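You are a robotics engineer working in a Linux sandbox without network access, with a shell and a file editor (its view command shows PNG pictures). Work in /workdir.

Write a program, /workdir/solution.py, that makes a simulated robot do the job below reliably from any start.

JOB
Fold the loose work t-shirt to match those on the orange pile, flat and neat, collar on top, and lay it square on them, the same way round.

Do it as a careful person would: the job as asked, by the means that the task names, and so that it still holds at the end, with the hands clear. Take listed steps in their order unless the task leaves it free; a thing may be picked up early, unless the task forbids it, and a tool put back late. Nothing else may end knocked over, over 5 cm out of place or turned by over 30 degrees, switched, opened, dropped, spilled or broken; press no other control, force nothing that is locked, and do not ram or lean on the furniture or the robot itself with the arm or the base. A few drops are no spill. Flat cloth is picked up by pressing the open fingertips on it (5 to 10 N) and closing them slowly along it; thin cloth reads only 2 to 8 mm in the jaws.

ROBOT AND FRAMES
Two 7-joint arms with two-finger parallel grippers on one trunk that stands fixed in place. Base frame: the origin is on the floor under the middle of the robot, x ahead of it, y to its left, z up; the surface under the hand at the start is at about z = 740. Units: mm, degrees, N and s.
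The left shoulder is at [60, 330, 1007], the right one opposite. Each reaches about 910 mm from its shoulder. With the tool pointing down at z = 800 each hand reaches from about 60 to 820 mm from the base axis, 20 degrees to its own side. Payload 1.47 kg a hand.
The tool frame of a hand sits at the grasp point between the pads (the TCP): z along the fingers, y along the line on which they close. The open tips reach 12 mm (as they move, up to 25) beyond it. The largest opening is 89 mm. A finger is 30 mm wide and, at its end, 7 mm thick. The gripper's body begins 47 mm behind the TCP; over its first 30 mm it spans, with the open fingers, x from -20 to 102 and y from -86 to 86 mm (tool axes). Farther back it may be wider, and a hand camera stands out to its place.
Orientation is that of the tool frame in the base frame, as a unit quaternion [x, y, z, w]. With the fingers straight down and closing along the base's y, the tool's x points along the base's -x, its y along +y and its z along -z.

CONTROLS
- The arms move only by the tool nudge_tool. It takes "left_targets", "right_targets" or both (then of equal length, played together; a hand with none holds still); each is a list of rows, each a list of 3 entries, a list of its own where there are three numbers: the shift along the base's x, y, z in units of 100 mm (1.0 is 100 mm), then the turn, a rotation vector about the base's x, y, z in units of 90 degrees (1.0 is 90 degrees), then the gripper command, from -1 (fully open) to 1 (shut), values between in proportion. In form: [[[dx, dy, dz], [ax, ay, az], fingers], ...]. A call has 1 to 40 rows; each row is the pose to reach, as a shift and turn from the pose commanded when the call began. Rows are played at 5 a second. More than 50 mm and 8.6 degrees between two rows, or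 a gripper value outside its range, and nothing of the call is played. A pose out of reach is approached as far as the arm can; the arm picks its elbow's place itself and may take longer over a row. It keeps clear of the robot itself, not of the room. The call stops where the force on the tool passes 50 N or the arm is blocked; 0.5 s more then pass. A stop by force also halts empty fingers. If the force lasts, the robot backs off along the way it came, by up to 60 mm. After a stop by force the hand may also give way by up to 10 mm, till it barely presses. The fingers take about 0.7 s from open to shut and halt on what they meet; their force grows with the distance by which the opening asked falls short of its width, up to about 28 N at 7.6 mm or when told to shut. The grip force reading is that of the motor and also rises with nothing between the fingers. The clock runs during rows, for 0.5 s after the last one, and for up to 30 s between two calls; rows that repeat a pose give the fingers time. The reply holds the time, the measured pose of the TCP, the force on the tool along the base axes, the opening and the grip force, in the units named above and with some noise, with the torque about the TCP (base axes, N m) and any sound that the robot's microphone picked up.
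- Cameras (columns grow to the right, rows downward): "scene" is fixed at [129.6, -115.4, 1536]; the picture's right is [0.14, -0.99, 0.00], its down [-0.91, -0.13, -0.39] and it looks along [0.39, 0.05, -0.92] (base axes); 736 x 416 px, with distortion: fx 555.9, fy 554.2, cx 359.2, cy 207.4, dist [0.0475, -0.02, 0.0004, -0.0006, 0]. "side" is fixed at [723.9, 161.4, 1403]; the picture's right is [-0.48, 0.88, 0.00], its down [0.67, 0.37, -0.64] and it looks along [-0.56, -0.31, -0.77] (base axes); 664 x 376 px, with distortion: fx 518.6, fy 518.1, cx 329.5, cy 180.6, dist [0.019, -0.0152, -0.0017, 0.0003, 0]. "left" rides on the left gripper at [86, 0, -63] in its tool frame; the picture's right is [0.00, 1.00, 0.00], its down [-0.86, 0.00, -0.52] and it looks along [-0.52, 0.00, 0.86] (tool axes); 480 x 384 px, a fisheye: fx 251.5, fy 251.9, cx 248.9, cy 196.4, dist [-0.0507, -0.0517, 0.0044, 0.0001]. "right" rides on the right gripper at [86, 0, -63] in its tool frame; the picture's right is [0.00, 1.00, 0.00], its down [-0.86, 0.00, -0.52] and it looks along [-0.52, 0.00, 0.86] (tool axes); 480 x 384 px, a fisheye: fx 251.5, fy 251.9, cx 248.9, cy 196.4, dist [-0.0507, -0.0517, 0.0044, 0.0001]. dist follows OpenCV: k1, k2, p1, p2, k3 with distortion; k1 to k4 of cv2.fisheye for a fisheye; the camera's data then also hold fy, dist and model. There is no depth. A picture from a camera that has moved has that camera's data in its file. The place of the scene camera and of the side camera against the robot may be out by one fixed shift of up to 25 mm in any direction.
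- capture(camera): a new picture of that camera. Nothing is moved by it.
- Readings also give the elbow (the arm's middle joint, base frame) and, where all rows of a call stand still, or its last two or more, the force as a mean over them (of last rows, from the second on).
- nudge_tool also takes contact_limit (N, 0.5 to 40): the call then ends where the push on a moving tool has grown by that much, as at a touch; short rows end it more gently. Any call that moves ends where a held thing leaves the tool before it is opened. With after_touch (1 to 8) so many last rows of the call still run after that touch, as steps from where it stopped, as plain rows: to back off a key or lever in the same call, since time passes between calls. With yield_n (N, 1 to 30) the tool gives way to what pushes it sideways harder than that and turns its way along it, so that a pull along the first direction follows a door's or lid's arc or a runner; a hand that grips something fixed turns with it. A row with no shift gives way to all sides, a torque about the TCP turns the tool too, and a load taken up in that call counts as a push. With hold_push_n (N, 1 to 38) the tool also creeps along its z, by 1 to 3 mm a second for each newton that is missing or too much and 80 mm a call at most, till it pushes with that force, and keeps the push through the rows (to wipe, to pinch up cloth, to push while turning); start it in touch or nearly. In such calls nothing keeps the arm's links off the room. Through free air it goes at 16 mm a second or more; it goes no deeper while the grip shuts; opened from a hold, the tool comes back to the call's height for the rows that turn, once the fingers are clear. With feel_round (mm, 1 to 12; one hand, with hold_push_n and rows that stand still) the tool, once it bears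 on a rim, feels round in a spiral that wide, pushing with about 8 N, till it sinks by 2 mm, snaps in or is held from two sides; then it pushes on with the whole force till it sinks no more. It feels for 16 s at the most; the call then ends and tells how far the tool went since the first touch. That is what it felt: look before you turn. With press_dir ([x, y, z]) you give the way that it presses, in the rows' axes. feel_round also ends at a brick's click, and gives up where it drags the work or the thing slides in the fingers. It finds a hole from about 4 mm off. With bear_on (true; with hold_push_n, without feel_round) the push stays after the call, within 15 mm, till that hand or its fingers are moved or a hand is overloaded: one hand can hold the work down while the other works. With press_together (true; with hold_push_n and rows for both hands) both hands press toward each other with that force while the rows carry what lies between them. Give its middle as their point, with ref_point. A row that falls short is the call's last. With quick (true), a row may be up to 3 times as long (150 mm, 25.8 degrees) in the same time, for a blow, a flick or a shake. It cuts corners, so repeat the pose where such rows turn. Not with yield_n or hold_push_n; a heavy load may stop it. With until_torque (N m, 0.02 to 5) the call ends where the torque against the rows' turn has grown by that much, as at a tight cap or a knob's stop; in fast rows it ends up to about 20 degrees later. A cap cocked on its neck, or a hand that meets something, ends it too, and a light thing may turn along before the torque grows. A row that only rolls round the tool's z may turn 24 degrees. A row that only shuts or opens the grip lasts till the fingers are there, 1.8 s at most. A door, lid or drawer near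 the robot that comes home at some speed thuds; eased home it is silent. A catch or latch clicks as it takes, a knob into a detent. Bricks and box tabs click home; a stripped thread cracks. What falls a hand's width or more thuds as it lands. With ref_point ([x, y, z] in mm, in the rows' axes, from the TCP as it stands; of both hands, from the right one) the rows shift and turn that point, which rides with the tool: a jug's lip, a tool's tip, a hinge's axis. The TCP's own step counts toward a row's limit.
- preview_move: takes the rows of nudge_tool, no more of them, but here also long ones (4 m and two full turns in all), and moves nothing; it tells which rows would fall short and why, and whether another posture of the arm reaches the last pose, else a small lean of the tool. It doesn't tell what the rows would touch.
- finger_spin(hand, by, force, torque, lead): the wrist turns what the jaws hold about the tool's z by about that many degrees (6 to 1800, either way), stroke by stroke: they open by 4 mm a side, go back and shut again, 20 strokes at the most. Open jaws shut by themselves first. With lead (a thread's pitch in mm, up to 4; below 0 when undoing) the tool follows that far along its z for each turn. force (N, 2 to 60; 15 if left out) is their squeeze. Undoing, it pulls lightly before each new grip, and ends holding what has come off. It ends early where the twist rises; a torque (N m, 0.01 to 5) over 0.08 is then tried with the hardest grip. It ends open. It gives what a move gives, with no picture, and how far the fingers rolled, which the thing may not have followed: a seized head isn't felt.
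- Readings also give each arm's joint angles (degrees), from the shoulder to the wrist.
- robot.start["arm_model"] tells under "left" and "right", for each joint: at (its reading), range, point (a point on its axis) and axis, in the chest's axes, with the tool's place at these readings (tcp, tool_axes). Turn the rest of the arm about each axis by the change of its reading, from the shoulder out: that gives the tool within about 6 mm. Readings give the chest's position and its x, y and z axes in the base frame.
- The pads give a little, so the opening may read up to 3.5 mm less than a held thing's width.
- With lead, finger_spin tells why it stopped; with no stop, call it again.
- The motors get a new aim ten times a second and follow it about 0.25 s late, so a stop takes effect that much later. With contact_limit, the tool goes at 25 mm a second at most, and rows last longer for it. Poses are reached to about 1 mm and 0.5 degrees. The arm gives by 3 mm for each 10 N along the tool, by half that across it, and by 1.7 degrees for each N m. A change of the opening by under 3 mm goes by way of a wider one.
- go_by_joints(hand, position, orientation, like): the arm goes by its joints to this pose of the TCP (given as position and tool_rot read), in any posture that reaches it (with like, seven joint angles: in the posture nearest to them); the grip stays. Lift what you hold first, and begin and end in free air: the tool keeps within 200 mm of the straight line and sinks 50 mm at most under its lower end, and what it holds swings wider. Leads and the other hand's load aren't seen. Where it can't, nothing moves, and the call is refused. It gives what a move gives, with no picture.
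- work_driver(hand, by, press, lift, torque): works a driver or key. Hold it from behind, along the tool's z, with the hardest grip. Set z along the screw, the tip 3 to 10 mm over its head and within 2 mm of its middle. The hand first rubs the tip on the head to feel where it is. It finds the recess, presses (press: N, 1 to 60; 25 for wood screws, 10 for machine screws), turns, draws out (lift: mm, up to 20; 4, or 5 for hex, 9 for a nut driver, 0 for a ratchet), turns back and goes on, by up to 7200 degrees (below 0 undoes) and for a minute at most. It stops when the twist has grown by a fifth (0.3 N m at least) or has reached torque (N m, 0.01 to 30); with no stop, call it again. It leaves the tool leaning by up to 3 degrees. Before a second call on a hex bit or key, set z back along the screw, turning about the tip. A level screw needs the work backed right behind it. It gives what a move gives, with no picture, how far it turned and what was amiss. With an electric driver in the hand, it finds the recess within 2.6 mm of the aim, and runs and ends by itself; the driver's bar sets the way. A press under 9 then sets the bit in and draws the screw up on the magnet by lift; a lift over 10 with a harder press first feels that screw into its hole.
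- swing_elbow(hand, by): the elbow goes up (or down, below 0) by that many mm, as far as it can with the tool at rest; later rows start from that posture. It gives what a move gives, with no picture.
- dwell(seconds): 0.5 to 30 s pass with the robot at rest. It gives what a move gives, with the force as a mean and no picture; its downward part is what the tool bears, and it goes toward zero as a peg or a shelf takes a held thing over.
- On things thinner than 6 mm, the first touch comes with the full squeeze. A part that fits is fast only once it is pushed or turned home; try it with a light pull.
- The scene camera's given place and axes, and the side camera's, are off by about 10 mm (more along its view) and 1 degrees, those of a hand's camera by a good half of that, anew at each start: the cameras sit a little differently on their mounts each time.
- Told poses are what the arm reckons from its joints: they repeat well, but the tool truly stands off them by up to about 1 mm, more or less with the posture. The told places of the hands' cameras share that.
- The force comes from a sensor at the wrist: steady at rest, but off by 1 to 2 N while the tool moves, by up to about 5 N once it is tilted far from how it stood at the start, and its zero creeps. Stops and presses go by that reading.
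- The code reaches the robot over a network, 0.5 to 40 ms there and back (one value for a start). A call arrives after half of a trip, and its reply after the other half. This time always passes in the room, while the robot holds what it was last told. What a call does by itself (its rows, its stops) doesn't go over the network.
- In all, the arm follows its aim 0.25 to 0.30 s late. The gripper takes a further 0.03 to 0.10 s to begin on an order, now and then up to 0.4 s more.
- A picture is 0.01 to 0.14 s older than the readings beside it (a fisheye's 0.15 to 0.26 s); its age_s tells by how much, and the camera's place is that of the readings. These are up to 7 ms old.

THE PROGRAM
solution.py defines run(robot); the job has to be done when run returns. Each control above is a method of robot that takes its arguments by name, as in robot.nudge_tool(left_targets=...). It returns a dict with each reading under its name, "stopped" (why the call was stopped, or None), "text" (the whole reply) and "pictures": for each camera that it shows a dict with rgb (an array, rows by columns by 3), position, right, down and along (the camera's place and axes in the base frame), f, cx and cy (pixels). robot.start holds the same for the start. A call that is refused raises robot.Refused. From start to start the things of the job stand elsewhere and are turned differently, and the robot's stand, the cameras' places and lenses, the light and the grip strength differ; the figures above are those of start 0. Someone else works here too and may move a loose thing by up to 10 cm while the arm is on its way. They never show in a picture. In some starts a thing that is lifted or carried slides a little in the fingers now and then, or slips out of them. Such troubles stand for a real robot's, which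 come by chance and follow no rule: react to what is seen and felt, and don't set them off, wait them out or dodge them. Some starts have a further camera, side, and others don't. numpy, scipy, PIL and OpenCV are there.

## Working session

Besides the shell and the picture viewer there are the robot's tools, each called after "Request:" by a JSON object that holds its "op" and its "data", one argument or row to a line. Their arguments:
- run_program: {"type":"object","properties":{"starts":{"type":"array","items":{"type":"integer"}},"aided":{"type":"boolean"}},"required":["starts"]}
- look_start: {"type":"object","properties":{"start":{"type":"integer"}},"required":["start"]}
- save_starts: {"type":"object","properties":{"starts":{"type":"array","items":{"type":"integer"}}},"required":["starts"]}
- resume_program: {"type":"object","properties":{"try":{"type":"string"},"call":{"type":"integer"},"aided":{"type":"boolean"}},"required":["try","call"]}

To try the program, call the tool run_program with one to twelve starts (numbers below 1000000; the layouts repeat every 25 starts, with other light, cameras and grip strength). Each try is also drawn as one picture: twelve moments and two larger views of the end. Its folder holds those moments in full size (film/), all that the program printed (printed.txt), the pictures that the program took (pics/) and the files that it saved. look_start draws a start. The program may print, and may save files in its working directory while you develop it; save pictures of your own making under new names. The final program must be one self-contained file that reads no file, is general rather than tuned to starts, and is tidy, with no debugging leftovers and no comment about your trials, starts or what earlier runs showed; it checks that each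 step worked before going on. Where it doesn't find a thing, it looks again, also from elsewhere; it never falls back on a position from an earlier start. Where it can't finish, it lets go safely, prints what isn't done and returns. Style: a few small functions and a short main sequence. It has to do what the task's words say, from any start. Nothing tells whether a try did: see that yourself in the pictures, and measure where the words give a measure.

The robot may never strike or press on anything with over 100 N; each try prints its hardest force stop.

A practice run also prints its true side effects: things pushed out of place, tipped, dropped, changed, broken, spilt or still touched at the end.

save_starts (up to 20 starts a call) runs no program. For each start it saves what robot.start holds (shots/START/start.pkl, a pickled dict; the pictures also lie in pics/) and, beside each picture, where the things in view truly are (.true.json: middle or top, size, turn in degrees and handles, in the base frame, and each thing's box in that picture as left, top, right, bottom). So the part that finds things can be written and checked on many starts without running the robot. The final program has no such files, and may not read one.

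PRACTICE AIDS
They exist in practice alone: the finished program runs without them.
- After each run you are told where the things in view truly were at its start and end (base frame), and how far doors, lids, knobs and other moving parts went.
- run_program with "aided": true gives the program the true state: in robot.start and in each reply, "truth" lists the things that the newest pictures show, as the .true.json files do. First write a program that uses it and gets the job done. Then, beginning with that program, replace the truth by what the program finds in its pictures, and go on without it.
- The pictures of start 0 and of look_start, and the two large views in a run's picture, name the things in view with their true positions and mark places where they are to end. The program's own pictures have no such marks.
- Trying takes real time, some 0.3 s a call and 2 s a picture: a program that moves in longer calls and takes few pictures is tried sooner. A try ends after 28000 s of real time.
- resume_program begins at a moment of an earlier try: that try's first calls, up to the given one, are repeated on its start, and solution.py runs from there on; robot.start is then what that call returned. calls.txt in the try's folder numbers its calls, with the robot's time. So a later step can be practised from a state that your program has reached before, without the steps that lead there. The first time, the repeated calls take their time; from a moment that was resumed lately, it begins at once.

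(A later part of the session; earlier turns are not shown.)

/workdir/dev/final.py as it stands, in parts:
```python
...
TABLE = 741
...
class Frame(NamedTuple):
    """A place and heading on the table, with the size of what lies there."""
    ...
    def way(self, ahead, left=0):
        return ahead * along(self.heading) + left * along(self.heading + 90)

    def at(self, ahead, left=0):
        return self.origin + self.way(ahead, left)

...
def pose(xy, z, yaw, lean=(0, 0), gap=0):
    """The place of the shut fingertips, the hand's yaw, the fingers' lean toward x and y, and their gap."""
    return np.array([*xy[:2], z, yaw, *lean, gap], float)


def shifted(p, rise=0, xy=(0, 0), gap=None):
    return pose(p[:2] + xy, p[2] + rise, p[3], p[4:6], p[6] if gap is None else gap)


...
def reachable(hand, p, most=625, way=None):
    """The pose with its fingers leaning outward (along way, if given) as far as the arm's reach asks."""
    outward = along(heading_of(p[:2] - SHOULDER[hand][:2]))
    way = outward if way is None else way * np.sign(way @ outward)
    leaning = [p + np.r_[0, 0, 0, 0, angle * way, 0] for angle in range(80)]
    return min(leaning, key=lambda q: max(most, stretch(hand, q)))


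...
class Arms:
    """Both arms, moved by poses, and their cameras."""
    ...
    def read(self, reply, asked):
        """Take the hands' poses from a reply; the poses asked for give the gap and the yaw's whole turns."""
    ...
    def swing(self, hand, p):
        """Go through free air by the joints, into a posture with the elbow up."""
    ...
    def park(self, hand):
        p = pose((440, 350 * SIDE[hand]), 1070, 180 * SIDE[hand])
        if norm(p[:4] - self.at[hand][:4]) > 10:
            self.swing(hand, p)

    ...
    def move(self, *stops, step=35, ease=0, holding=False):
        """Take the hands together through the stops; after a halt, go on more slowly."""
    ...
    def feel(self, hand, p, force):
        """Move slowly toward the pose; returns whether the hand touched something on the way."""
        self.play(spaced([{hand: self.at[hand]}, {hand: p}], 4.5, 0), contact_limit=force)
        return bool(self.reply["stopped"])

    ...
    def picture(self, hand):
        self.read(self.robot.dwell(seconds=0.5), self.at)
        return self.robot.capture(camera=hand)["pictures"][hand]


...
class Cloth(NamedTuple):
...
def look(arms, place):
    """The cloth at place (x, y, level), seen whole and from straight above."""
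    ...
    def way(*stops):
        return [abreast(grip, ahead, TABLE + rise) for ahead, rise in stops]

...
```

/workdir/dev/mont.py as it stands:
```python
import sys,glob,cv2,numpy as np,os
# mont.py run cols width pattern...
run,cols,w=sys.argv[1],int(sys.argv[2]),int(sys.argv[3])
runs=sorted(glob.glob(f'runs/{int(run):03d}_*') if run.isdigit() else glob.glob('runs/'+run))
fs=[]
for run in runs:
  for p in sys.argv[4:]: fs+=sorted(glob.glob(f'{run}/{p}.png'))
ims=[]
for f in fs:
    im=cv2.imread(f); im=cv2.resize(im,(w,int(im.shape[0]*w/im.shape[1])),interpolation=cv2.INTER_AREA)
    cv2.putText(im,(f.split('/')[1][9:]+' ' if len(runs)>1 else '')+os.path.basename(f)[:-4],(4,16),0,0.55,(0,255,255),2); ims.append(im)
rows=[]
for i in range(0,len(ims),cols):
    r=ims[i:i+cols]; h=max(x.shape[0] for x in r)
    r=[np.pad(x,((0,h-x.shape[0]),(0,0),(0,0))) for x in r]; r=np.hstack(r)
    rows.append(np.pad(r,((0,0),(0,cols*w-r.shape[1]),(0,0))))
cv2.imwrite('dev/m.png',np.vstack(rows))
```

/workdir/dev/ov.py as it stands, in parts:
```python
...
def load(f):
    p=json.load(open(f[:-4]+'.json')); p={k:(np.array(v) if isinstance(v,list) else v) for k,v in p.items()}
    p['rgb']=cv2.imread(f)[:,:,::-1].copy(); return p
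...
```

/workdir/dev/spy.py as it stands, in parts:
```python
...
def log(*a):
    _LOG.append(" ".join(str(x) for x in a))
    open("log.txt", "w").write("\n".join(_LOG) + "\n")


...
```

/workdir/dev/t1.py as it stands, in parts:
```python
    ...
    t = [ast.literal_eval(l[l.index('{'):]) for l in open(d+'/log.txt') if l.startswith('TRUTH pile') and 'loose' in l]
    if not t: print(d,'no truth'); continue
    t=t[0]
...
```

```bash
cd /workdir; grep -E "GOT|RAISED" runs/029_start100/log.txt | cut -c1-220; echo; grep TRUTH runs/029_start100/log.txt | tail -8 | cut -c1-400; cat runs/029_start100/printed.txt
```

```text
GOT calibrate [ 3.6  7.3  1.9 -0.3 -0.3  0.3]
GOT calibrate [ 2.9 -0.5  5.5  0.3  0.5 -0.3]
GOT look cloth at [463.  33. 744.] frame [471.7, 28.6, -83.0, 747.9, 336.4]
GOT neck_of frame [662.0, 33.0, 0.0, 0.0, 0.0]
GOT hem_of frame [558.2, 134.1, 20.0, 0.0, 0.0]
GOT pinch None
GOT pinch None
GOT turn_over [515 100 744]
GOT look cloth at [520. 104. 744.] frame [470.2, 94.8, -97.6, 719.3, 407.0]
GOT loose_side ['frame [266.1, 96.3, -0.5, 0.0, 0.0]', array([ 632., -246.]), array([778., 274.])]
GOT look cloth at [ 427.  -579.   798.3] frame [424.9, -579.0, 3.9, 351.7, 271.9]
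GOT measure_pile cloth at [ 427.  -579.   798.3] frame [424.9, -579.0, 3.9, 351.7, 271.9]
GOT loose_side ['frame [266.1, 96.3, -0.5, 0.0, 0.0]', array([ 632., -246.]), array([778., 274.])]
GOT pinch None
GOT fold_side [405.   95.1 748. ]
GOT look cloth at [421. 103. 748.] frame [421.2, 102.8, -89.9, 688.0, 277.2]
GOT pinch None
GOT grip_end frame [422.5, -212.2, -89.9, 688.0, 200.5]
GOT fold_up [421.6 145.  755. ]
GOT look cloth at [421. 143. 755.] frame [422.5, 142.6, -89.4, 363.2, 271.1]
GOT look cloth at [ 427.  -578.   798.3] frame [425.1, -578.9, 3.7, 351.6, 271.2]
GOT within_reach [ 409.1 -334.4]
GOT look cloth at [ 406.  -331.   798.3] frame [404.9, -331.4, 4.9, 350.4, 270.6]
GOT slide cloth at [ 406.  -331.   798.3] frame [404.9, -331.4, 4.9, 350.4, 270.6]
GOT pinch None
GOT grip_end frame [425.8, -19.1, -89.4, 363.2, 167.5]
GOT lay_on [ 406.  -331.   813.3]
GOT look cloth at [ 398.  -332.   813.3] frame [399.1, -331.7, 5.2, 379.0, 286.1]
GOT look cloth at [ 423.  -571.   813.3] frame [422.8, -570.2, 5.4, 372.2, 285.3]
GOT slide cloth at [ 423.  -571.   813.3] frame [422.8, -570.2, 5.4, 372.2, 285.3]

TRUTH lay_on/grip_end/pinch {'name': 'loose work t-shirt', 'centre': [423.0, 127.0, 751.0], 'corners': [[291.0, 300.0, 745.0], [290.0, -23.0, 756.0], [560.0, -21.0, 753.0], [560.0, 298.0, 747.0]], 'top_z': 791.0, 'own_corners': [[503.0, 293.0, 747.0], [364.0, 290.0, 747.0], [490.0, 182.0, 745.0], [371.0, 166.0, 752.0]], 'neck': [425.0, 309.0, 742.0]}
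TRUTH lay_on/grip_end/pinch {'name': 'folded orange t-shirt', 'centre': [408.0, -330.0, 789.0], 'yaw': -86.0}
TRUTH lay_on/grip_end/pinch {'name': 'folded orange t-shirt', 'centre': [417.0, -327.0, 769.0], 'yaw': -85.0}
TRUTH lay_on/grip_end/pinch {'name': 'folded orange t-shirt', 'centre': [421.0, -328.0, 749.0], 'yaw': -86.0}
TRUTH look/view_from {'name': 'loose work t-shirt', 'centre': [382.0, -332.0, 813.0], 'corners': [[216.0, -230.0, 833.0], [244.0, -481.0, 821.0], [573.0, -456.0, 801.0], [549.0, -183.0, 806.0]], 'top_z': 843.0, 'own_corners': [[509.0, -207.0, 804.0], [526.0, -418.0, 805.0], [462.0, -299.0, 822.0], [446.0, -356.0, 807.0]], 'neck': [572.0, -319.0, 800.0]}
TRUTH look/view_from {'name': 'folded orange t-shirt', 'centre': [408.0, -330.0, 789.0], 'yaw': -86.0}
TRUTH slide/look/view_from {'name': 'loose work t-shirt', 'centre': [404.0, -571.0, 813.0], 'corners': [[238.0, -469.0, 833.0], [267.0, -721.0, 821.0], [596.0, -694.0, 800.0], [571.0, -421.0, 806.0]], 'top_z': 843.0, 'own_corners': [[531.0, -445.0, 804.0], [549.0, -655.0, 805.0], [485.0, -536.0, 822.0], [469.0, -594.0, 807.0]], 'neck': [594.0, -556.0, 800.0]}
TRUTH slide/look/view_from {'name': 'folded orange t-shirt', 'centre': [430.0, -567.0, 789.0], 'yaw': -86.0}
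Done: the shirt lies folded on the pile.
```

View /workdir/runs/029_start100/film.png

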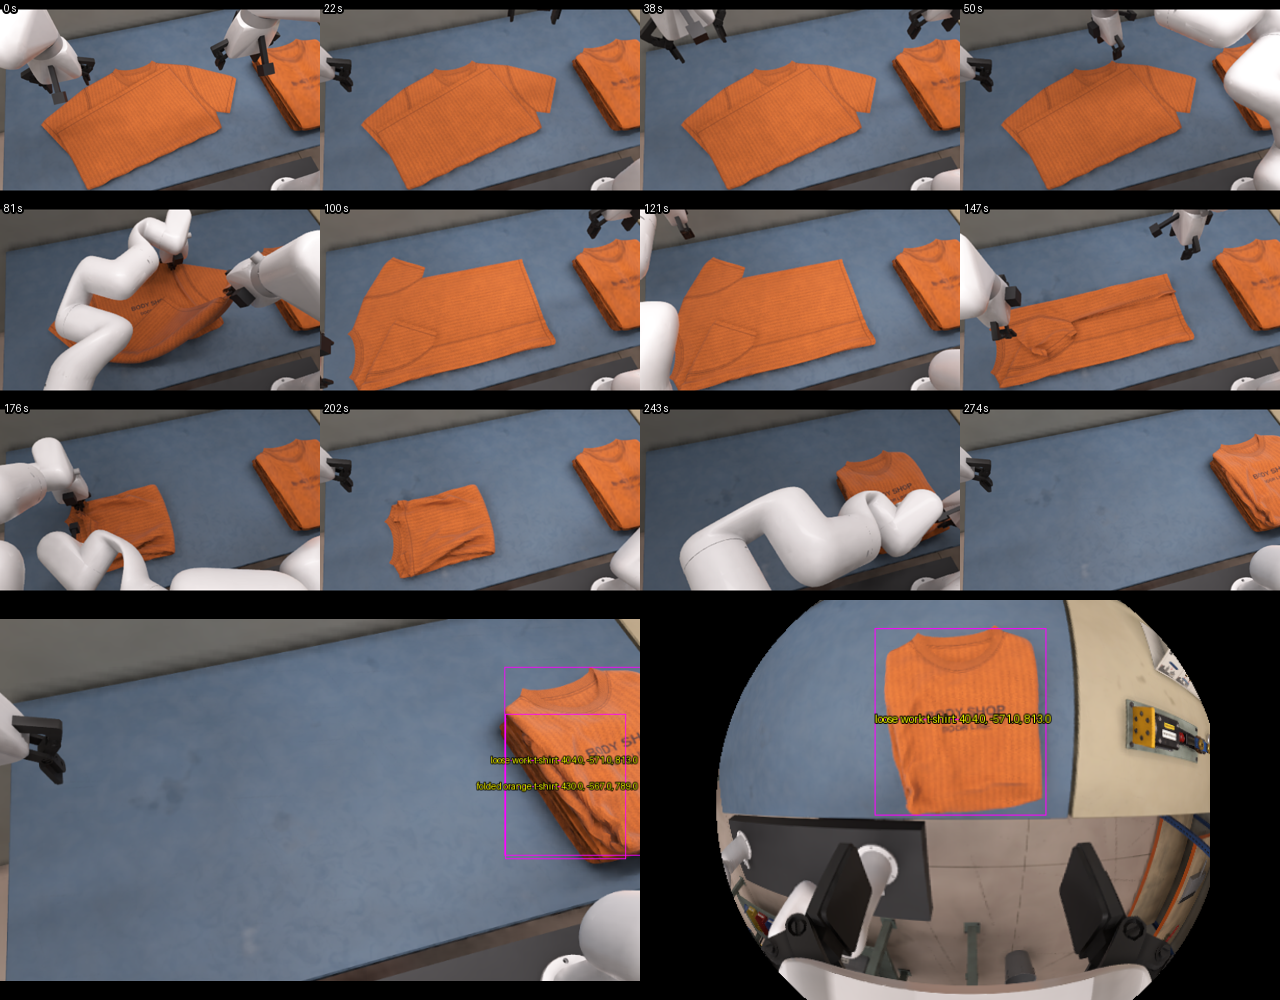

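```bash
cd /workdir; cat > dev/rel.py <<'E'
# rel.py RUN : the landed shirt (truth) in the frame of the pile's top shirt
import sys,glob,ast,numpy as np
for d in sorted(glob.glob(f'runs/{int(sys.argv[1]):03d}_*'),key=lambda d:int(d.split('start')[1])):
    L=open(d+'/log.txt').read().split('\n')
    T=[(i,ast.literal_eval(l[l.index('{'):])) for i,l in enumerate(L) if l.startswith('TRUTH')]
    lo=[t for i,t in T if 'loose' in t['name']]; pl=[t for i,t in T if 'folded' in t['name'] and t['centre'][2]>780]
    if not lo or not pl: print(d,'no truth'); continue
    t,p=lo[-1],pl[-1]; P=np.array(p['centre'][:2]); a=np.radians(p['yaw']+90); f=np.array([np.cos(a),np.sin(a)]); lft=np.array([-f[1],f[0]])
    F=lambda c:'(%4d %4d %3d)'%((np.array(c[:2])-P)@f,(np.array(c[:2])-P)@lft,c[2]-799)
    print(d[5:],'pile moved',np.array(p['centre'][:2])-pl[0]['centre'][:2],p['yaw']-pl[0]['yaw'],'neck',F(t['neck']),'corners',*map(F,t['corners']),'top',t['top_z']-799)
    print('       own',*map(F,t['own_corners']))
    for l in L:
        if l.startswith('GOT look') or l.startswith('RAISED'): print('         ',l[:140])
E
python3 dev/rel.py 29; grep -h "TRUTH.*loose" runs/026_*/log.txt | grep -i "laid\|end\|final" | cut -c1-330 | head -30
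```

```text
029_start100 pile moved [ 2. 10.] 1.0 neck ( 164    0   1) corners (-184  111  34) (-173 -142  22) ( 156 -138   1) ( 150  135   7) top 44.0
       own ( 109  114   5) ( 112  -96   6) (  57   27  23) (  37  -29   8)
          GOT look cloth at [463.  33. 744.] frame [471.7, 28.6, -83.0, 747.9, 336.4]
          GOT look cloth at [520. 104. 744.] frame [470.2, 94.8, -97.6, 719.3, 407.0]
          GOT look cloth at [ 427.  -579.   798.3] frame [424.9, -579.0, 3.9, 351.7, 271.9]
          GOT look cloth at [421. 103. 748.] frame [421.2, 102.8, -89.9, 688.0, 277.2]
          GOT look cloth at [421. 143. 755.] frame [422.5, 142.6, -89.4, 363.2, 271.1]
          GOT look cloth at [ 427.  -578.   798.3] frame [425.1, -578.9, 3.7, 351.6, 271.2]
          GOT look cloth at [ 406.  -331.   798.3] frame [404.9, -331.4, 4.9, 350.4, 270.6]
          GOT look cloth at [ 398.  -332.   813.3] frame [399.1, -331.7, 5.2, 379.0, 286.1]
          GOT look cloth at [ 423.  -571.   813.3] frame [422.8, -570.2, 5.4, 372.2, 285.3]
029_start101 pile moved [1. 1.] 0.0 neck ( 168   -2   1) corners (-179  109  32) (-168 -147  22) ( 158 -138   2) ( 153  132  -1) top 47.0
       own ( 119   65   5) ( 110  -96   5) (  55   36  29) (  31  -44  11)
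          GOT look cloth at [454.  34. 744.] frame [476.0, 25.7, -77.4, 750.8, 334.5]
          GOT look cloth at [521. 103. 744.] frame [468.9, 92.9, -98.3, 719.3, 409.5]
          GOT look cloth at [ 530.  -587.   797.8] frame [532.0, -586.3, 13.5, 351.6, 271.0]
          GOT look cloth at [414. 101. 748.] frame [415.0, 103.1, -91.1, 691.3, 273.9]
          GOT look cloth at [422. 147. 755.] frame [423.9, 147.0, -90.1, 360.1, 268.3]
          GOT look cloth at [ 530.  -587.   797.8] frame [531.7, -586.2, 13.5, 351.4, 271.0]
          GOT look cloth at [ 465.  -325.   797.8] frame [467.3, -323.9, 14.3, 352.0, 270.1]
          GOT look cloth at [ 465.  -328.   812.8] frame [467.4, -326.3, 14.2, 373.4, 269.9]
          GOT look cloth at [ 531.  -594.   812.8] frame [533.8, -590.5, 13.4, 374.4, 272.2]
029_start122 pile moved [15.  7.] 2.0 neck ( 161    6   1) corners (-172 -147  15) ( 158 -127   5) ( 143  138   1) (-176  128  17) top 44.0
       own ( 117   81  14) ( 113  -89   4) (  64   14  18) (  33  -32  20)
          GOT look cloth at [466. -33. 744.] frame [475.9, -37.5, -83.3, 750.6, 336.9]
          GOT look cloth at [519. 101. 744.] frame [468.9, 93.3, -98.2, 718.0, 406.2]
          GOT look cloth at [ 417.  -657.   798.2] frame [418.3, -656.7, -5.1, 351.9, 272.5]
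          GOT look cloth at [414. 104. 748.] frame [418.1, 104.0, -90.6, 692.7, 282.2]
          GOT look cloth at [425. 149. 755.] frame [424.2, 149.1, -90.1, 360.2, 277.1]
          GOT look cloth at [ 417.  -657.   798.2] frame [418.5, -656.1, -5.2, 352.0, 272.0]
          GOT look cloth at [ 449.  -298.   798.2] frame [449.8, -297.5, -3.8, 352.8, 271.2]
          GOT look cloth at [ 446.  -297.   813.2] frame [446.5, -297.0, -3.4, 373.6, 282.4]
          GOT look cloth at [ 429.  -652.   813.2] frame [429.8, -652.5, -2.6, 372.7, 283.9]
029_start123 pile moved [0. 0.] 0.0 neck ( 110  500 -57) corners (-328  700 -58) (-122  179 -57) (  82  289 -58) ( -77  864 -57) top -30.0
       own (-109  810 -50) (  95  363 -51) ( -11  144 -53) ( -55  847 -58)
          GOT look cloth at [538. 102. 744.] frame [545.7, 97.3, -83.0, 749.4, 336.2]
          GOT look cloth at [ 501. -123.  744.] frame [506.6, -130.2, -85.6, 1067.3, 344.1]
          RAISED neck_of Missed('the shirt does not lie with its sleeves spread and its collar away from the robot')
          RAISED turn_over Missed('the shirt does not lie with its sleeves spread and its collar away from the robot')
          GOT look cloth at [ 499. -124.  744.] frame [505.8, -130.4, -85.7, 1068.0, 345.0]
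          RAISED neck_of Missed('the shirt does not lie with its sleeves spread and its collar away from the robot')
          RAISED turn_over Missed('the shirt does not lie with its sleeves spread and its collar away from the robot')
          GOT look cloth at [ 500. -123.  744.] frame [506.1, -130.0, -85.7, 1067.2, 344.7]
          RAISED neck_of Missed('the shirt does not lie with its sleeves spread and its collar away from the robot')
          RAISED turn_over Missed('the shirt does not lie with its sleeves spread and its collar away from the robot')
          GOT look cloth at [ 499. -123.  744.] frame [505.6, -130.0, -85.8, 1067.2, 344.7]
```

```bash
cd /workdir; python3 dev/ov.py "029_start1[02][012]" 3 0.9 813 150 700 -600 -100 right:-2 ; cp dev/m.png dev/m1.png; python3 dev/mont.py "029_start1[02][012]" 3 640 "film/11_*"; python3 -c "
import cv2,numpy as np
a=cv2.imread('dev/m1.png');b=cv2.imread('dev/m.png');b=cv2.resize(b,(a.shape[1],b.shape[0]*a.shape[1]//b.shape[1]));cv2.imwrite('dev/m.png',np.vstack([a,b]))"
```

```text
(no output)
```

View /workdir/dev/m.png

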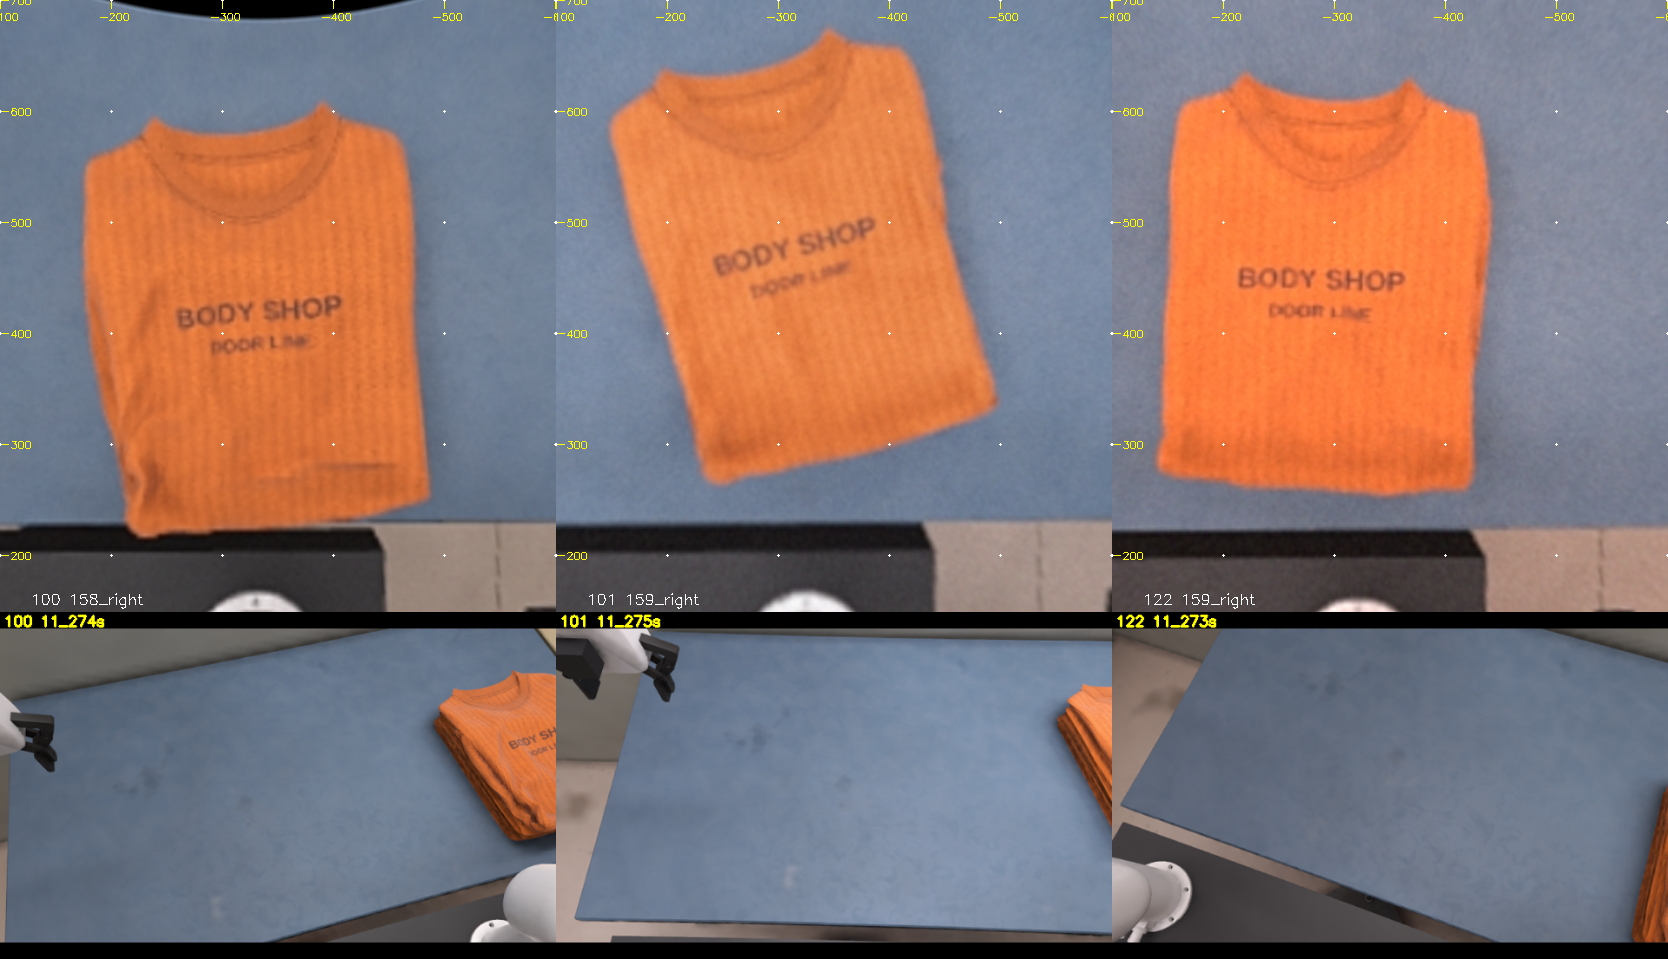

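```bash
cd /workdir; for d in runs/026_start10{0,1,2} runs/026_start122 runs/029_start10{0,1}; do echo $d; grep -h "TRUTH.*loose" $d/log.txt | python3 -c "
import sys,ast
for l in sys.stdin:
    t=ast.literal_eval(l[l.index('{'):]); print('   ',l[6:l.index('{')].ljust(40),t['top_z'],t['centre'],[c[2] for c in t['corners']])
" | uniq; done; ls runs | cut -c1-3 | uniq -c | tr '\n' ' '; cat shots/*/pics/000_scene.true.json 2>/dev/null | head -c 1800
```

```text
runs/026_start100
runs/026_start101
runs/026_start102
runs/026_start122
runs/029_start100
    find_both/view_from                      758.0 [455.0, 51.0, 744.0] [741.0, 743.0, 741.0, 742.0]
    calibrate/view_from                      758.0 [455.0, 51.0, 744.0] [741.0, 743.0, 741.0, 742.0]
    look/view_from                           758.0 [455.0, 51.0, 744.0] [741.0, 743.0, 741.0, 742.0]
    turn_over/pinch                          758.0 [455.0, 51.0, 744.0] [741.0, 743.0, 741.0, 742.0]
    turn_over/pinch                          1040.0 [428.0, -1.0, 777.0] [934.0, 742.0, 742.0, 742.0]
    look/view_from                           760.0 [451.0, 127.0, 744.0] [750.0, 742.0, 745.0, 747.0]
    measure_pile/look/view_from              760.0 [451.0, 127.0, 744.0] [750.0, 742.0, 745.0, 747.0]
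    fold_side/pinch                          760.0 [451.0, 127.0, 744.0] [750.0, 742.0, 745.0, 747.0]
    look/view_from                           765.0 [420.0, 125.0, 746.0] [746.0, 749.0, 742.0, 748.0]
    fold_up/grip_end/pinch                   765.0 [420.0, 125.0, 746.0] [746.0, 749.0, 742.0, 748.0]
    fold_up                                  1025.0 [423.0, 99.0, 792.0] [747.0, 752.0, 762.0, 748.0]
    look/view_from                           791.0 [423.0, 127.0, 751.0] [745.0, 756.0, 753.0, 747.0]
    slide/look/view_from                     791.0 [423.0, 127.0, 751.0] [745.0, 756.0, 753.0, 747.0]
    lay_on/grip_end/pinch                    791.0 [423.0, 127.0, 751.0] [745.0, 756.0, 753.0, 747.0]
    look/view_from                           843.0 [382.0, -332.0, 813.0] [833.0, 821.0, 801.0, 806.0]
    slide/look/view_from                     843.0 [404.0, -571.0, 813.0] [833.0, 821.0, 800.0, 806.0]
runs/029_start101
    find_both/view_from                      758.0 [454.0, 44.0, 744.0] [741.0, 743.0, 741.0, 742.0]
    calibrate/view_from                      758.0 [454.0, 44.0, 744.0] [741.0, 743.0, 741.0, 742.0]
    look/view_from                           758.0 [454.0, 44.0, 744.0] [741.0, 743.0, 741.0, 742.0]
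    turn_over/pinch                          758.0 [454.0, 44.0, 744.0] [741.0, 743.0, 741.0, 742.0]
    turn_over/pinch                          1037.0 [435.0, -12.0, 776.0] [889.0, 742.0, 742.0, 742.0]
    look/view_from                           763.0 [450.0, 127.0, 744.0] [746.0, 753.0, 742.0, 750.0]
    measure_pile/look/view_from              763.0 [450.0, 127.0, 744.0] [746.0, 753.0, 742.0, 750.0]
    fold_side/pinch                          763.0 [450.0, 127.0, 744.0] [746.0, 753.0, 742.0, 750.0]
    look/view_from                           768.0 [415.0, 126.0, 746.0] [749.0, 745.0, 748.0, 743.0]
    fold_up/grip_end/pinch                   768.0 [415.0, 126.0, 746.0] [749.0, 745.0, 748.0, 743.0]
    fold_up                                  1020.0 [422.0, 101.0, 791.0] [749.0, 753.0, 759.0, 743.0]
    look/view_from                           796.0 [422.0, 132.0, 752.0] [748.0, 756.0, 757.0, 743.0]
    slide/look/view_from                     796.0 [422.0, 132.0, 752.0] [748.0, 756.0, 757.0, 743.0]
    lay_on/grip_end/pinch                    796.0 [422.0, 132.0, 752.0] [748.0, 756.0, 757.0, 743.0]
    look/view_from                           846.0 [447.0, -331.0, 814.0] [831.0, 821.0, 802.0, 797.0]
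    slide/look/view_from                     846.0 [513.0, -596.0, 814.0] [831.0, 821.0, 801.0, 798.0]
      1 002       1 004       1 005       2 006       4 007      12 008      12 009       8 010      12 011       3 012      12 013      12 014       8 015      12 016       6 017       4 018      12 019       6 020      12 021       6 022       6 023      12 024       6 025      12 026      12 027      12 028       4 029 {"time_s": 0.0, "things": [{"name": "loose work t-shirt", "centre": [455.0, 51.0, 744.0], "corners": [[246.0, 277.0, 741.0], [380.0, -263.0, 743.0], [534.0, -328.0, 741.0], [511.0, 414.0, 742.0]], "top_z": 758.0, "own_corners": [[474.0, 364.0, 747.0], [642.0, -100.0, 746.0], [534.0, -328.0, 741.0], [531.0, 395.0, 741.0]], "lies_open": 0.64, "neck": [664.0, 34.0, 742.0], "box": [73, 74, 561, 323]}]}{"time_s": 0.0, "things": [{"name": "loose work t-shirt", "centre": [454.0, 44.0, 744.0], "corners": [[214.0, 236.0, 741.0], [427.0, -278.0, 743.0], [589.0, -320.0, 741.0], [456.0, 411.0, 742.0]], "top_z": 758.0, "own_corners": [[427.0, 357.0, 747.0], [662.0, -78.0, 746.0], [589.0, -320.0, 741.0], [478.0, 396.0, 741.0]], "lies_open": 0.64, "neck": [664.0, 58.0, 742.0], "box": [163, 62, 635, 311]}]}{"time_s": 0.0, "things": [{"name": "loose work t-shirt", "centre": [442.0, 35.0, 744.0], "corners": [[252.0, 278.0, 741.0], [340.0, -272.0, 743.0], [489.0, -350.0, 741.0], [528.0, 392.0, 742.0]], "top_z": 758.0, "own_corners": [[487.0, 346.0, 746.0], [616.0, -131.0, 746.0], [489.0, -350.0, 741.0], [546.0, 372.0, 741.0]], "lies_open": 0.64, "neck": [648.0, 1.0, 742.0], "box": [114, 38, 585, 324]}]}{"time_s": 0.0, "things": [{"name": "loose work t-shirt", "centre": [520.0, 122.0, 744.0], "corners": [[300.0, 338.0, 741.0], [461.0, -195.0, 743.0], [618.0, -253.0, 741.0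], [558.0, 487.0, 742.0]], "top_z": 758.0, "own_corners": [[524.0, 436.0, 747.0], [715.0, -19.0, 746.0], [618.0, -253.0, 741.0], [579.0, 470.0, 741.0]], "lies_open": 0.64, "neck": [730.0, 116.0, 742.0], "box": [87, 147, 524, 421]}]}{"time_s": 0.0, "things": [{"name": "loose work t-shirt", "centre": [454.0, 27.0, 744.0], "corners": [[250.0, 258.0, 741.0], [372.0, -285.0, 743.0], [525.0, -354.0, 741.0], [518.0, 388.0, 742.0]grep: runs/026_start100/log.txt: No such file or directory
grep: runs/026_start101/log.txt: No such file or directory
grep: runs/026_start102/log.txt: No such file or directory
grep: runs/026_start122/log.txt: No such file or directory
```

```bash
cd /workdir; ls -d runs/02[5-8]_*| tr '\n' ' '; for d in runs/026_*; do echo -n "$d "; grep -h "TRUTH.*loose" $d/log.txt | python3 -c "
import sys,ast
o=[]
for l in sys.stdin:
    t=ast.literal_eval(l[l.index('{'):]); o.append('%s:%d'%(l[6:l.index('{')].strip(),t['top_z']))
print(*o[-6:])
" ; done; python3 - <<'E'
import json,glob
for f in sorted(glob.glob('/workdir/shots/*/pics/000_right.true.json'))[:3]:
    print([t for t in json.load(open(f))['things'] if 'folded' in t['name']])
E
grep -n "def pat\|def smooth\|def press\|def flatten" dev/*.py
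```

```text
runs/025_start19 runs/025_start2 runs/025_start3 runs/025_start4 runs/025_start5 runs/025_start8 runs/026_start0 runs/026_start1 runs/026_start19 runs/026_start2 runs/026_start24 runs/026_start3 runs/026_start4 runs/026_start5 runs/026_start6 runs/026_start7 runs/026_start8 runs/026_start9 runs/027_start100 runs/027_start101 runs/027_start102 runs/027_start103 runs/027_start104 runs/027_start105 runs/027_start106 runs/027_start111 runs/027_start112 runs/027_start116 runs/027_start122 runs/027_start123 runs/028_start100 runs/028_start101 runs/028_start102 runs/028_start103 runs/028_start104 runs/028_start105 runs/028_start106 runs/028_start111 runs/028_start112 runs/028_start116 runs/028_start122 runs/028_start123 runs/026_start0 near:786 hanging:1216 over:1194 landed:860 placed:836 back:836
runs/026_start1 near:789 hanging:1209 over:1194 landed:850 placed:838 back:837
runs/026_start19 near:793 hanging:1211 over:1194 landed:850 placed:840 back:839
runs/026_start2 near:795 hanging:1206 over:1196 landed:851 placed:841 back:840
runs/026_start24 near:787 hanging:1211 over:1193 landed:856 placed:840 back:840
runs/026_start3 near:794 hanging:1208 over:1198 landed:852 placed:843 back:843
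runs/026_start4 near:800 hanging:1213 over:1189 landed:858 placed:843 back:843
runs/026_start5 near:780 hanging:1207 over:1196 landed:853 placed:843 back:843
runs/026_start6 near:788 hanging:1219 over:1195 landed:865 placed:847 back:847
runs/026_start7 near:783 hanging:1217 over:1192 landed:861 placed:842 back:841
runs/026_start8 near:792 hanging:1214 over:1194 landed:857 placed:843 back:843
runs/026_start9 near:778 hanging:1211 over:1189 landed:852 placed:840 back:840
[]
[]
[]
```

```bash
cd /workdir; cat runs/029_start101/calls.txt | tail -50 | cut -c1-150; grep -v TRUTH runs/029_start101/log.txt | tail -42 | cut -c1-330
```

```text
89 172.2 s nudge_tool
90 173.2 s dwell
91 173.2 s capture
92 176.1 s nudge_tool
93 177.4 s nudge_tool
94 179.0 s nudge_tool
95 181.6 s nudge_tool
96 184.7 s go_by_joints
97 187.2 s go_by_joints
98 188.2 s dwell
99 188.2 s capture
100 189.9 s go_by_joints
101 191.3 s go_by_joints
102 192.3 s dwell
103 192.4 s capture
104 195.3 s go_by_joints
105 196.5 s nudge_tool
106 201.7 s nudge_tool
107 206.9 s nudge_tool
108 209.1 s nudge_tool
109 212.3 s go_by_joints
110 213.3 s dwell
111 213.3 s capture
112 215.6 s go_by_joints
113 217.5 s go_by_joints
114 219.0 s nudge_tool
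115 220.0 s dwell
116 220.1 s capture
117 221.2 s dwell
118 221.2 s capture
119 222.6 s nudge_tool
120 226.4 s nudge_tool
121 229.9 s nudge_tool
122 236.8 s nudge_tool
123 241.2 s nudge_tool
124 243.1 s nudge_tool
125 244.4 s nudge_tool
126 246.7 s nudge_tool
127 250.8 s go_by_joints
128 253.8 s go_by_joints
129 254.9 s dwell
130 254.9 s capture
131 257.1 s go_by_joints
132 258.2 s nudge_tool
133 264.2 s nudge_tool
134 269.4 s nudge_tool
135 271.6 s nudge_tool
136 273.7 s go_by_joints
137 274.7 s dwell
138 274.7 s capture
#101 go_by look/view_from t=191.3 wall=1034   | l p=[440, 349, 1094] F=[0.0, 0.2, 0.4] w=88.7 g=0.0 q=[-3, -19, 0, 115, 0, 84, -3] | r p=[460, -588, 1226] F=[-0.3, 0.7, 0.0] w=88.7 g=0.0 q=[-31, -3, -6, 80, 8, 92, -36]
#103 capture right look/view_from
GOT look cloth at [ 530.  -587.   797.8] frame [531.7, -586.2, 13.5, 351.4, 271.0]
GOT within_reach [ 469.1 -325.6]
#104 go_by slide t=195.3 wall=1041   | l p=[440, 349, 1094] F=[0.0, 0.7, 0.5] w=88.7 g=0.0 q=[-3, -19, 0, 115, 0, 84, -3] | r p=[578, -766, 928] F=[-0.5, 0.3, -0.2] w=88.7 g=0.0 q=[-46, 47, 9, 56, -3, 78, -143]
#105 nudge slide t=196.5 wall=1042   | l p=[440, 350, 1094] F=[0.0, 0.8, 0.4] w=88.7 g=0.1 q=[-3, -19, 0, 115, 0, 84, -3] | r p=[580, -768, 858] F=[-0.5, 0.3, -0.3] w=88.7 g=0.1 q=[-45, 57, 8, 48, -3, 80, -143]
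#106 nudge slide t=201.7 wall=1047   | l p=[440, 350, 1094] F=[-0.1, 1.0, 0.4] w=88.7 g=0.0 q=[-3, -19, 0, 115, 0, 84, -3] | r p=[579, -767, 758] F=[-0.5, 0.5, -0.4] w=88.7 g=0.0 q=[-45, 62, 8, 55, -4, 68, -143]
#107 nudge slide t=206.9 wall=1065   | l p=[440, 350, 1094] F=[-0.2, 1.1, 0.2] w=88.7 g=0.1 q=[-3, -19, 0, 115, 0, 84, -3] | r p=[509, -478, 758] F=[0.0, -2.0, 0.7] w=88.7 g=0.4 q=[-35, 24, 15, 125, -2, 36, -123]
#108 nudge slide t=209.1 wall=1068   | l p=[440, 350, 1095] F=[-0.3, 1.2, 0.4] w=88.7 g=0.0 q=[-3, -19, 0, 115, 0, 84, -3] | r p=[515, -502, 928] F=[-0.5, 0.3, -0.7] w=88.7 g=0.0 q=[-38, 8, 16, 113, 3, 62, -127]
#109 go_by slide/look/view_from t=212.3 wall=1072   | l p=[440, 350, 1095] F=[0.1, 1.2, 0.7] w=88.7 g=0.1 q=[-3, -19, 0, 115, 0, 84, -3] | r p=[398, -326, 1224] F=[-0.2, 0.4, -0.4] w=88.7 g=0.1 q=[1, -31, 0, 106, 0, 91, 0]
#111 capture right slide/look/view_from
GOT look cloth at [ 465.  -325.   797.8] frame [467.3, -323.9, 14.3, 352.0, 270.1]
GOT slide cloth at [ 465.  -325.   797.8] frame [467.3, -323.9, 14.3, 352.0, 270.1]
#112 go_by lay_on/grip_end t=215.6 wall=1081   | l p=[629, -32, 965] F=[0.0, 0.9, 0.6] w=88.7 g=0.0 q=[31, 43, 2, 56, 1, 78, 32] | r p=[398, -326, 1224] F=[0.0, 0.4, -0.1] w=88.7 g=0.0 q=[0, -31, 0, 106, 0, 91, 0]
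#113 go_by lay_on/grip_end t=217.5 wall=1083   | l p=[630, -32, 966] F=[-0.2, 0.6, 0.6] w=88.7 g=0.0 q=[31, 43, 2, 57, 1, 78, 32] | r p=[268, -33, 965] F=[-0.5, 0.0, -0.4] w=88.7 g=0.0 q=[53, -22, 4, 140, -2, 60, 57]
#114 nudge lay_on/grip_end/pinch t=219.0 wall=1085   | l p=[508, -16, 864] F=[0.2, 0.9, 0.2] w=48.1 g=0.0 q=[38, 32, 1, 88, -4, 70, 41] | r p=[340, -17, 864] F=[-0.3, 0.6, -0.1] w=48.1 g=0.1 q=[50, -6, -2, 146, 3, 30, 45]
#116 capture left lay_on/grip_end/pinch
#118 capture right lay_on/grip_end/pinch
#119 nudge lay_on/grip_end/pinch t=222.6 wall=1098   | l p=[509, -16, 773] F=[0.0, 1.1, 0.8] w=48.4 g=0.2 q=[39, 40, 0, 92, -3, 59, 40] | r p=[338, -16, 773] F=[-0.8, 0.4, -0.2] w=48.1 g=0.3 q=[50, 9, -1, 149, 6, 12, 43]
#120 nudge lay_on/grip_end/pinch t=226.4 wall=1155   | l p=[510, -17, 772] F=[0.0, 1.3, 8.3] w=8.1 g=20.0 q=[40, 40, -1, 92, -3, 58, 41] | r p=[341, -13, 773] F=[0.6, 1.2, 9.5] w=8.7 g=14.2 q=[49, 9, 0, 148, 7, 11, 42]
GOT pinch None
GOT grip_end frame [425.7, -10.9, -90.1, 360.1, 163.3]
#121 nudge lay_on t=229.9 wall=1214   | l p=[506, 43, 1205] F=[-0.4, 0.7, -0.3] w=7.5 g=18.8 q=[28, 17, 3, 56, 5, 104, 32] | r p=[338, 36, 1205] F=[-0.1, 0.8, -1.2] w=7.2 g=11.6 q=[57, -2, 0, 82, -8, 96, 56]
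#122 nudge lay_on t=236.8 wall=1318   | l p=[616, -192, 1186] F=[-0.5, 0.2, -0.6] w=7.2 g=18.1 q=[54, 34, -9, 54, -27, 53, 162] | r p=[663, -363, 1188] F=[-1.0, 2.0, -0.6] w=7.2 g=11.8 q=[35, 6, -50, 88, 33, 63, -126]
#123 nudge lay_on t=241.2 wall=1382   | l p=[297, -279, 848] F=[0.9, 1.0, 1.0] w=6.7 g=17.4 q=[67, 35, 2, 91, 0, 44, 173] | r p=[339, -445, 848] F=[0.2, 0.8, -0.1] w=7.2 g=11.5 q=[18, -24, -47, 154, -13, 50, -120]
#124 nudge lay_on t=243.1 wall=1403   | l p=[288, -282, 848] F=[0.2, 0.8, 0.3] w=31.9 g=0.0 q=[68, 35, 2, 90, 0, 44, 173] | r p=[331, -448, 848] F=[-0.4, 0.3, -0.7] w=32.5 g=0.0 q=[17, -26, -46, 156, -14, 50, -120]
#125 nudge lay_on t=244.4 wall=1413   | l p=[288, -281, 918] F=[0.1, 0.9, 0.3] w=31.9 g=0.0 q=[68, 30, 2, 87, 0, 53, 174] | r p=[330, -447, 919] F=[-0.4, 0.4, -0.6] w=32.5 g=0.0 q=[14, -35, -39, 149, -15, 65, -116]
#126 nudge lay_on t=246.7 wall=1415   | l p=[328, -279, 1048] F=[-0.1, 1.2, 0.4] w=88.7 g=0.1 q=[65, 32, 1, 63, 1, 75, 170] | r p=[368, -446, 1048] F=[-0.5, 0.5, -0.5] w=88.7 g=0.0 q=[18, -31, -34, 126, -8, 84, -115]
GOT lay_on [ 465.  -325.   812.8]
#127 go_by look/view_from t=250.8 wall=1420   | l p=[440, 351, 1095] F=[0.0, 1.2, 0.6] w=88.7 g=0.0 q=[-2, -19, -1, 115, 0, 84, -3] | r p=[368, -446, 1048] F=[-0.8, 0.6, -0.5] w=88.7 g=0.0 q=[18, -31, -34, 126, -8, 84, -115]
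#128 go_by look/view_from t=253.8 wall=1427   | l p=[440, 350, 1095] F=[0.1, 0.9, 0.3] w=88.7 g=0.2 q=[-2, -19, -1, 115, 0, 84, -3] | r p=[395, -326, 1224] F=[-0.3, 0.5, -0.1] w=88.7 g=0.1 q=[0, -31, 0, 106, 0, 92, 0]
#130 capture right look/view_from
GOT look cloth at [ 465.  -328.   812.8] frame [467.4, -326.3, 14.2, 373.4, 269.9]
#131 go_by slide t=257.1 wall=1433   | l p=[440, 350, 1095] F=[0.1, 0.8, 0.3] w=88.7 g=0.0 q=[-2, -19, -1, 115, 0, 84, -3] | r p=[425, -145, 928] F=[-0.2, -0.1, -0.1] w=88.7 g=0.0 q=[46, -8, -16, 132, -10, 58, -69]
#132 nudge slide t=258.2 wall=1434   | l p=[440, 350, 1095] F=[-0.2, 1.1, 0.2] w=88.7 g=0.0 q=[-2, -19, -1, 115, 0, 84, -3] | r p=[425, -145, 857] F=[-0.4, 0.9, 0.2] w=88.7 g=0.0 q=[46, -1, -16, 137, -8, 46, -69]
#133 nudge slide t=264.2 wall=1442   | l p=[440, 350, 1095] F=[-0.4, 0.9, 0.4] w=88.7 g=0.1 q=[-2, -19, -1, 115, 0, 84, -3] | r p=[426, -143, 759] F=[-0.1, 0.2, -0.2] w=88.7 g=0.0 q=[44, 14, -14, 140, -5, 28, -70]
#134 nudge slide t=269.4 wall=1520   | l p=[440, 350, 1095] F=[-0.3, 1.3, 0.0] w=88.7 g=0.0 q=[-2, -19, -1, 115, 0, 84, -3] | r p=[498, -433, 759] F=[-1.8, 3.5, 2.9] w=88.7 g=0.2 q=[11, 19, -22, 136, 3, 24, -117]
#135 nudge slide t=271.6 wall=1527   | l p=[440, 350, 1095] F=[-0.5, 0.9, 0.0] w=88.7 g=0.0 q=[-2, -19, -1, 115, 0, 84, -3] | r p=[492, -409, 928] F=[-0.2, 0.4, -0.4] w=88.7 g=0.1 q=[16, -5, -24, 130, -10, 53, -106]
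#136 go_by slide/look/view_from t=273.7 wall=1530   | l p=[440, 350, 1095] F=[-0.3, 0.8, 0.3] w=88.7 g=0.1 q=[-2, -19, -1, 115, 0, 84, -3] | r p=[461, -587, 1225] F=[-0.1, 0.5, -0.1] w=88.7 g=0.2 q=[-28, -3, -8, 80, 7, 92, -35]
#138 capture right slide/look/view_from
GOT look cloth at [ 531.  -594.   812.8] frame [533.8, -590.5, 13.4, 374.4, 272.2]
GOT slide cloth at [ 531.  -594.   812.8] frame [533.8, -590.5, 13.4, 374.4, 272.2]
```

```bash
cd /workdir; grep "GOT calibrate" runs/029_start101/log.txt; cat > dev/x1.py <<'E'

def _run(robot):
    arms = Arms(robot)
    goal, top = Frame(np.array([467.3, -323.9]), 14.3, 352, 270), 797.8
    arms.park("left")
    def profile():
        arms.swing("right", pose(goal.at(-60, 330), TABLE + 130, goal.heading + 90 - 360 * 0, goal.way(0, -35)))
        arms.picture("right")
    look(arms, np.r_[goal.origin, top + 15])
    try:
        profile()
    except Exception as e:
        log("profile", repr(e))
    for force in (5, 15):
        arms.swing("right", pose(goal.at(-150), top + 150, goal.heading - 180))
        for aside in (0, 75, -75):
            p = reachable("right", pose(goal.at(-150, aside), top + 50, goal.heading - 180, gap=60))
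            arms.move({"right": p})
            arms.feel("right", shifted(p, -65), force)
            arms.move({"right": p})
            arms.picture("right")
        look(arms, np.r_[goal.origin, top + 15])
        try:
            profile()
        except Exception as e:
            log("profile", repr(e))
E
cat dev/final.py dev/spy.py dev/x1.py > solution.py
```

```text
GOT calibrate [-2.3  3.   2.4 -0.1  0.8  0.5]
GOT calibrate [ 1.2 -2.8 -3.5  0.3  0.4  0.3]
```

Request:
{"op": "resume_program", "data": {
  "try": "029_start101",
  "call": 126,
  "aided": true
}}

```text
start 101: the program ran to its end; ended at 327 s after 51 calls; force stops 0; side effects: crew pile was pushed out of place; picture: runs/030_start101/film.png
truly, at the start (base frame, mm): loose work t-shirt middle [454.0, 44.0, 744.0], its own corners (two of the hem, then the upper outer ends) [[427.0, 357.0, 747.0], [662.0, -77.0, 746.0], [589.0, -319.0, 741.0], [478.0, 396.0, 741.0]], the middle of its top edge [664.0, 58.0, 742.0], 64% lying open
truly, at the end (base frame, mm): loose work t-shirt middle [447.0, -330.0, 813.0], its own corners (two of the hem, then the upper outer ends) [[570.0, -224.0, 804.0], [598.0, -385.0, 804.0], [515.0, -268.0, 828.0], [511.0, -352.0, 810.0]], the middle of its top edge [634.0, -279.0, 800.0], 29% lying open; folded orange t-shirt middle [470.0, -321.0, 789.0], turned -76.0 degrees; folded orange t-shirt middle [478.0, -325.0, 769.0], turned -75.0 degrees; folded orange t-shirt middle [482.0, -322.0, 749.0], turned -76.0 degrees
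```

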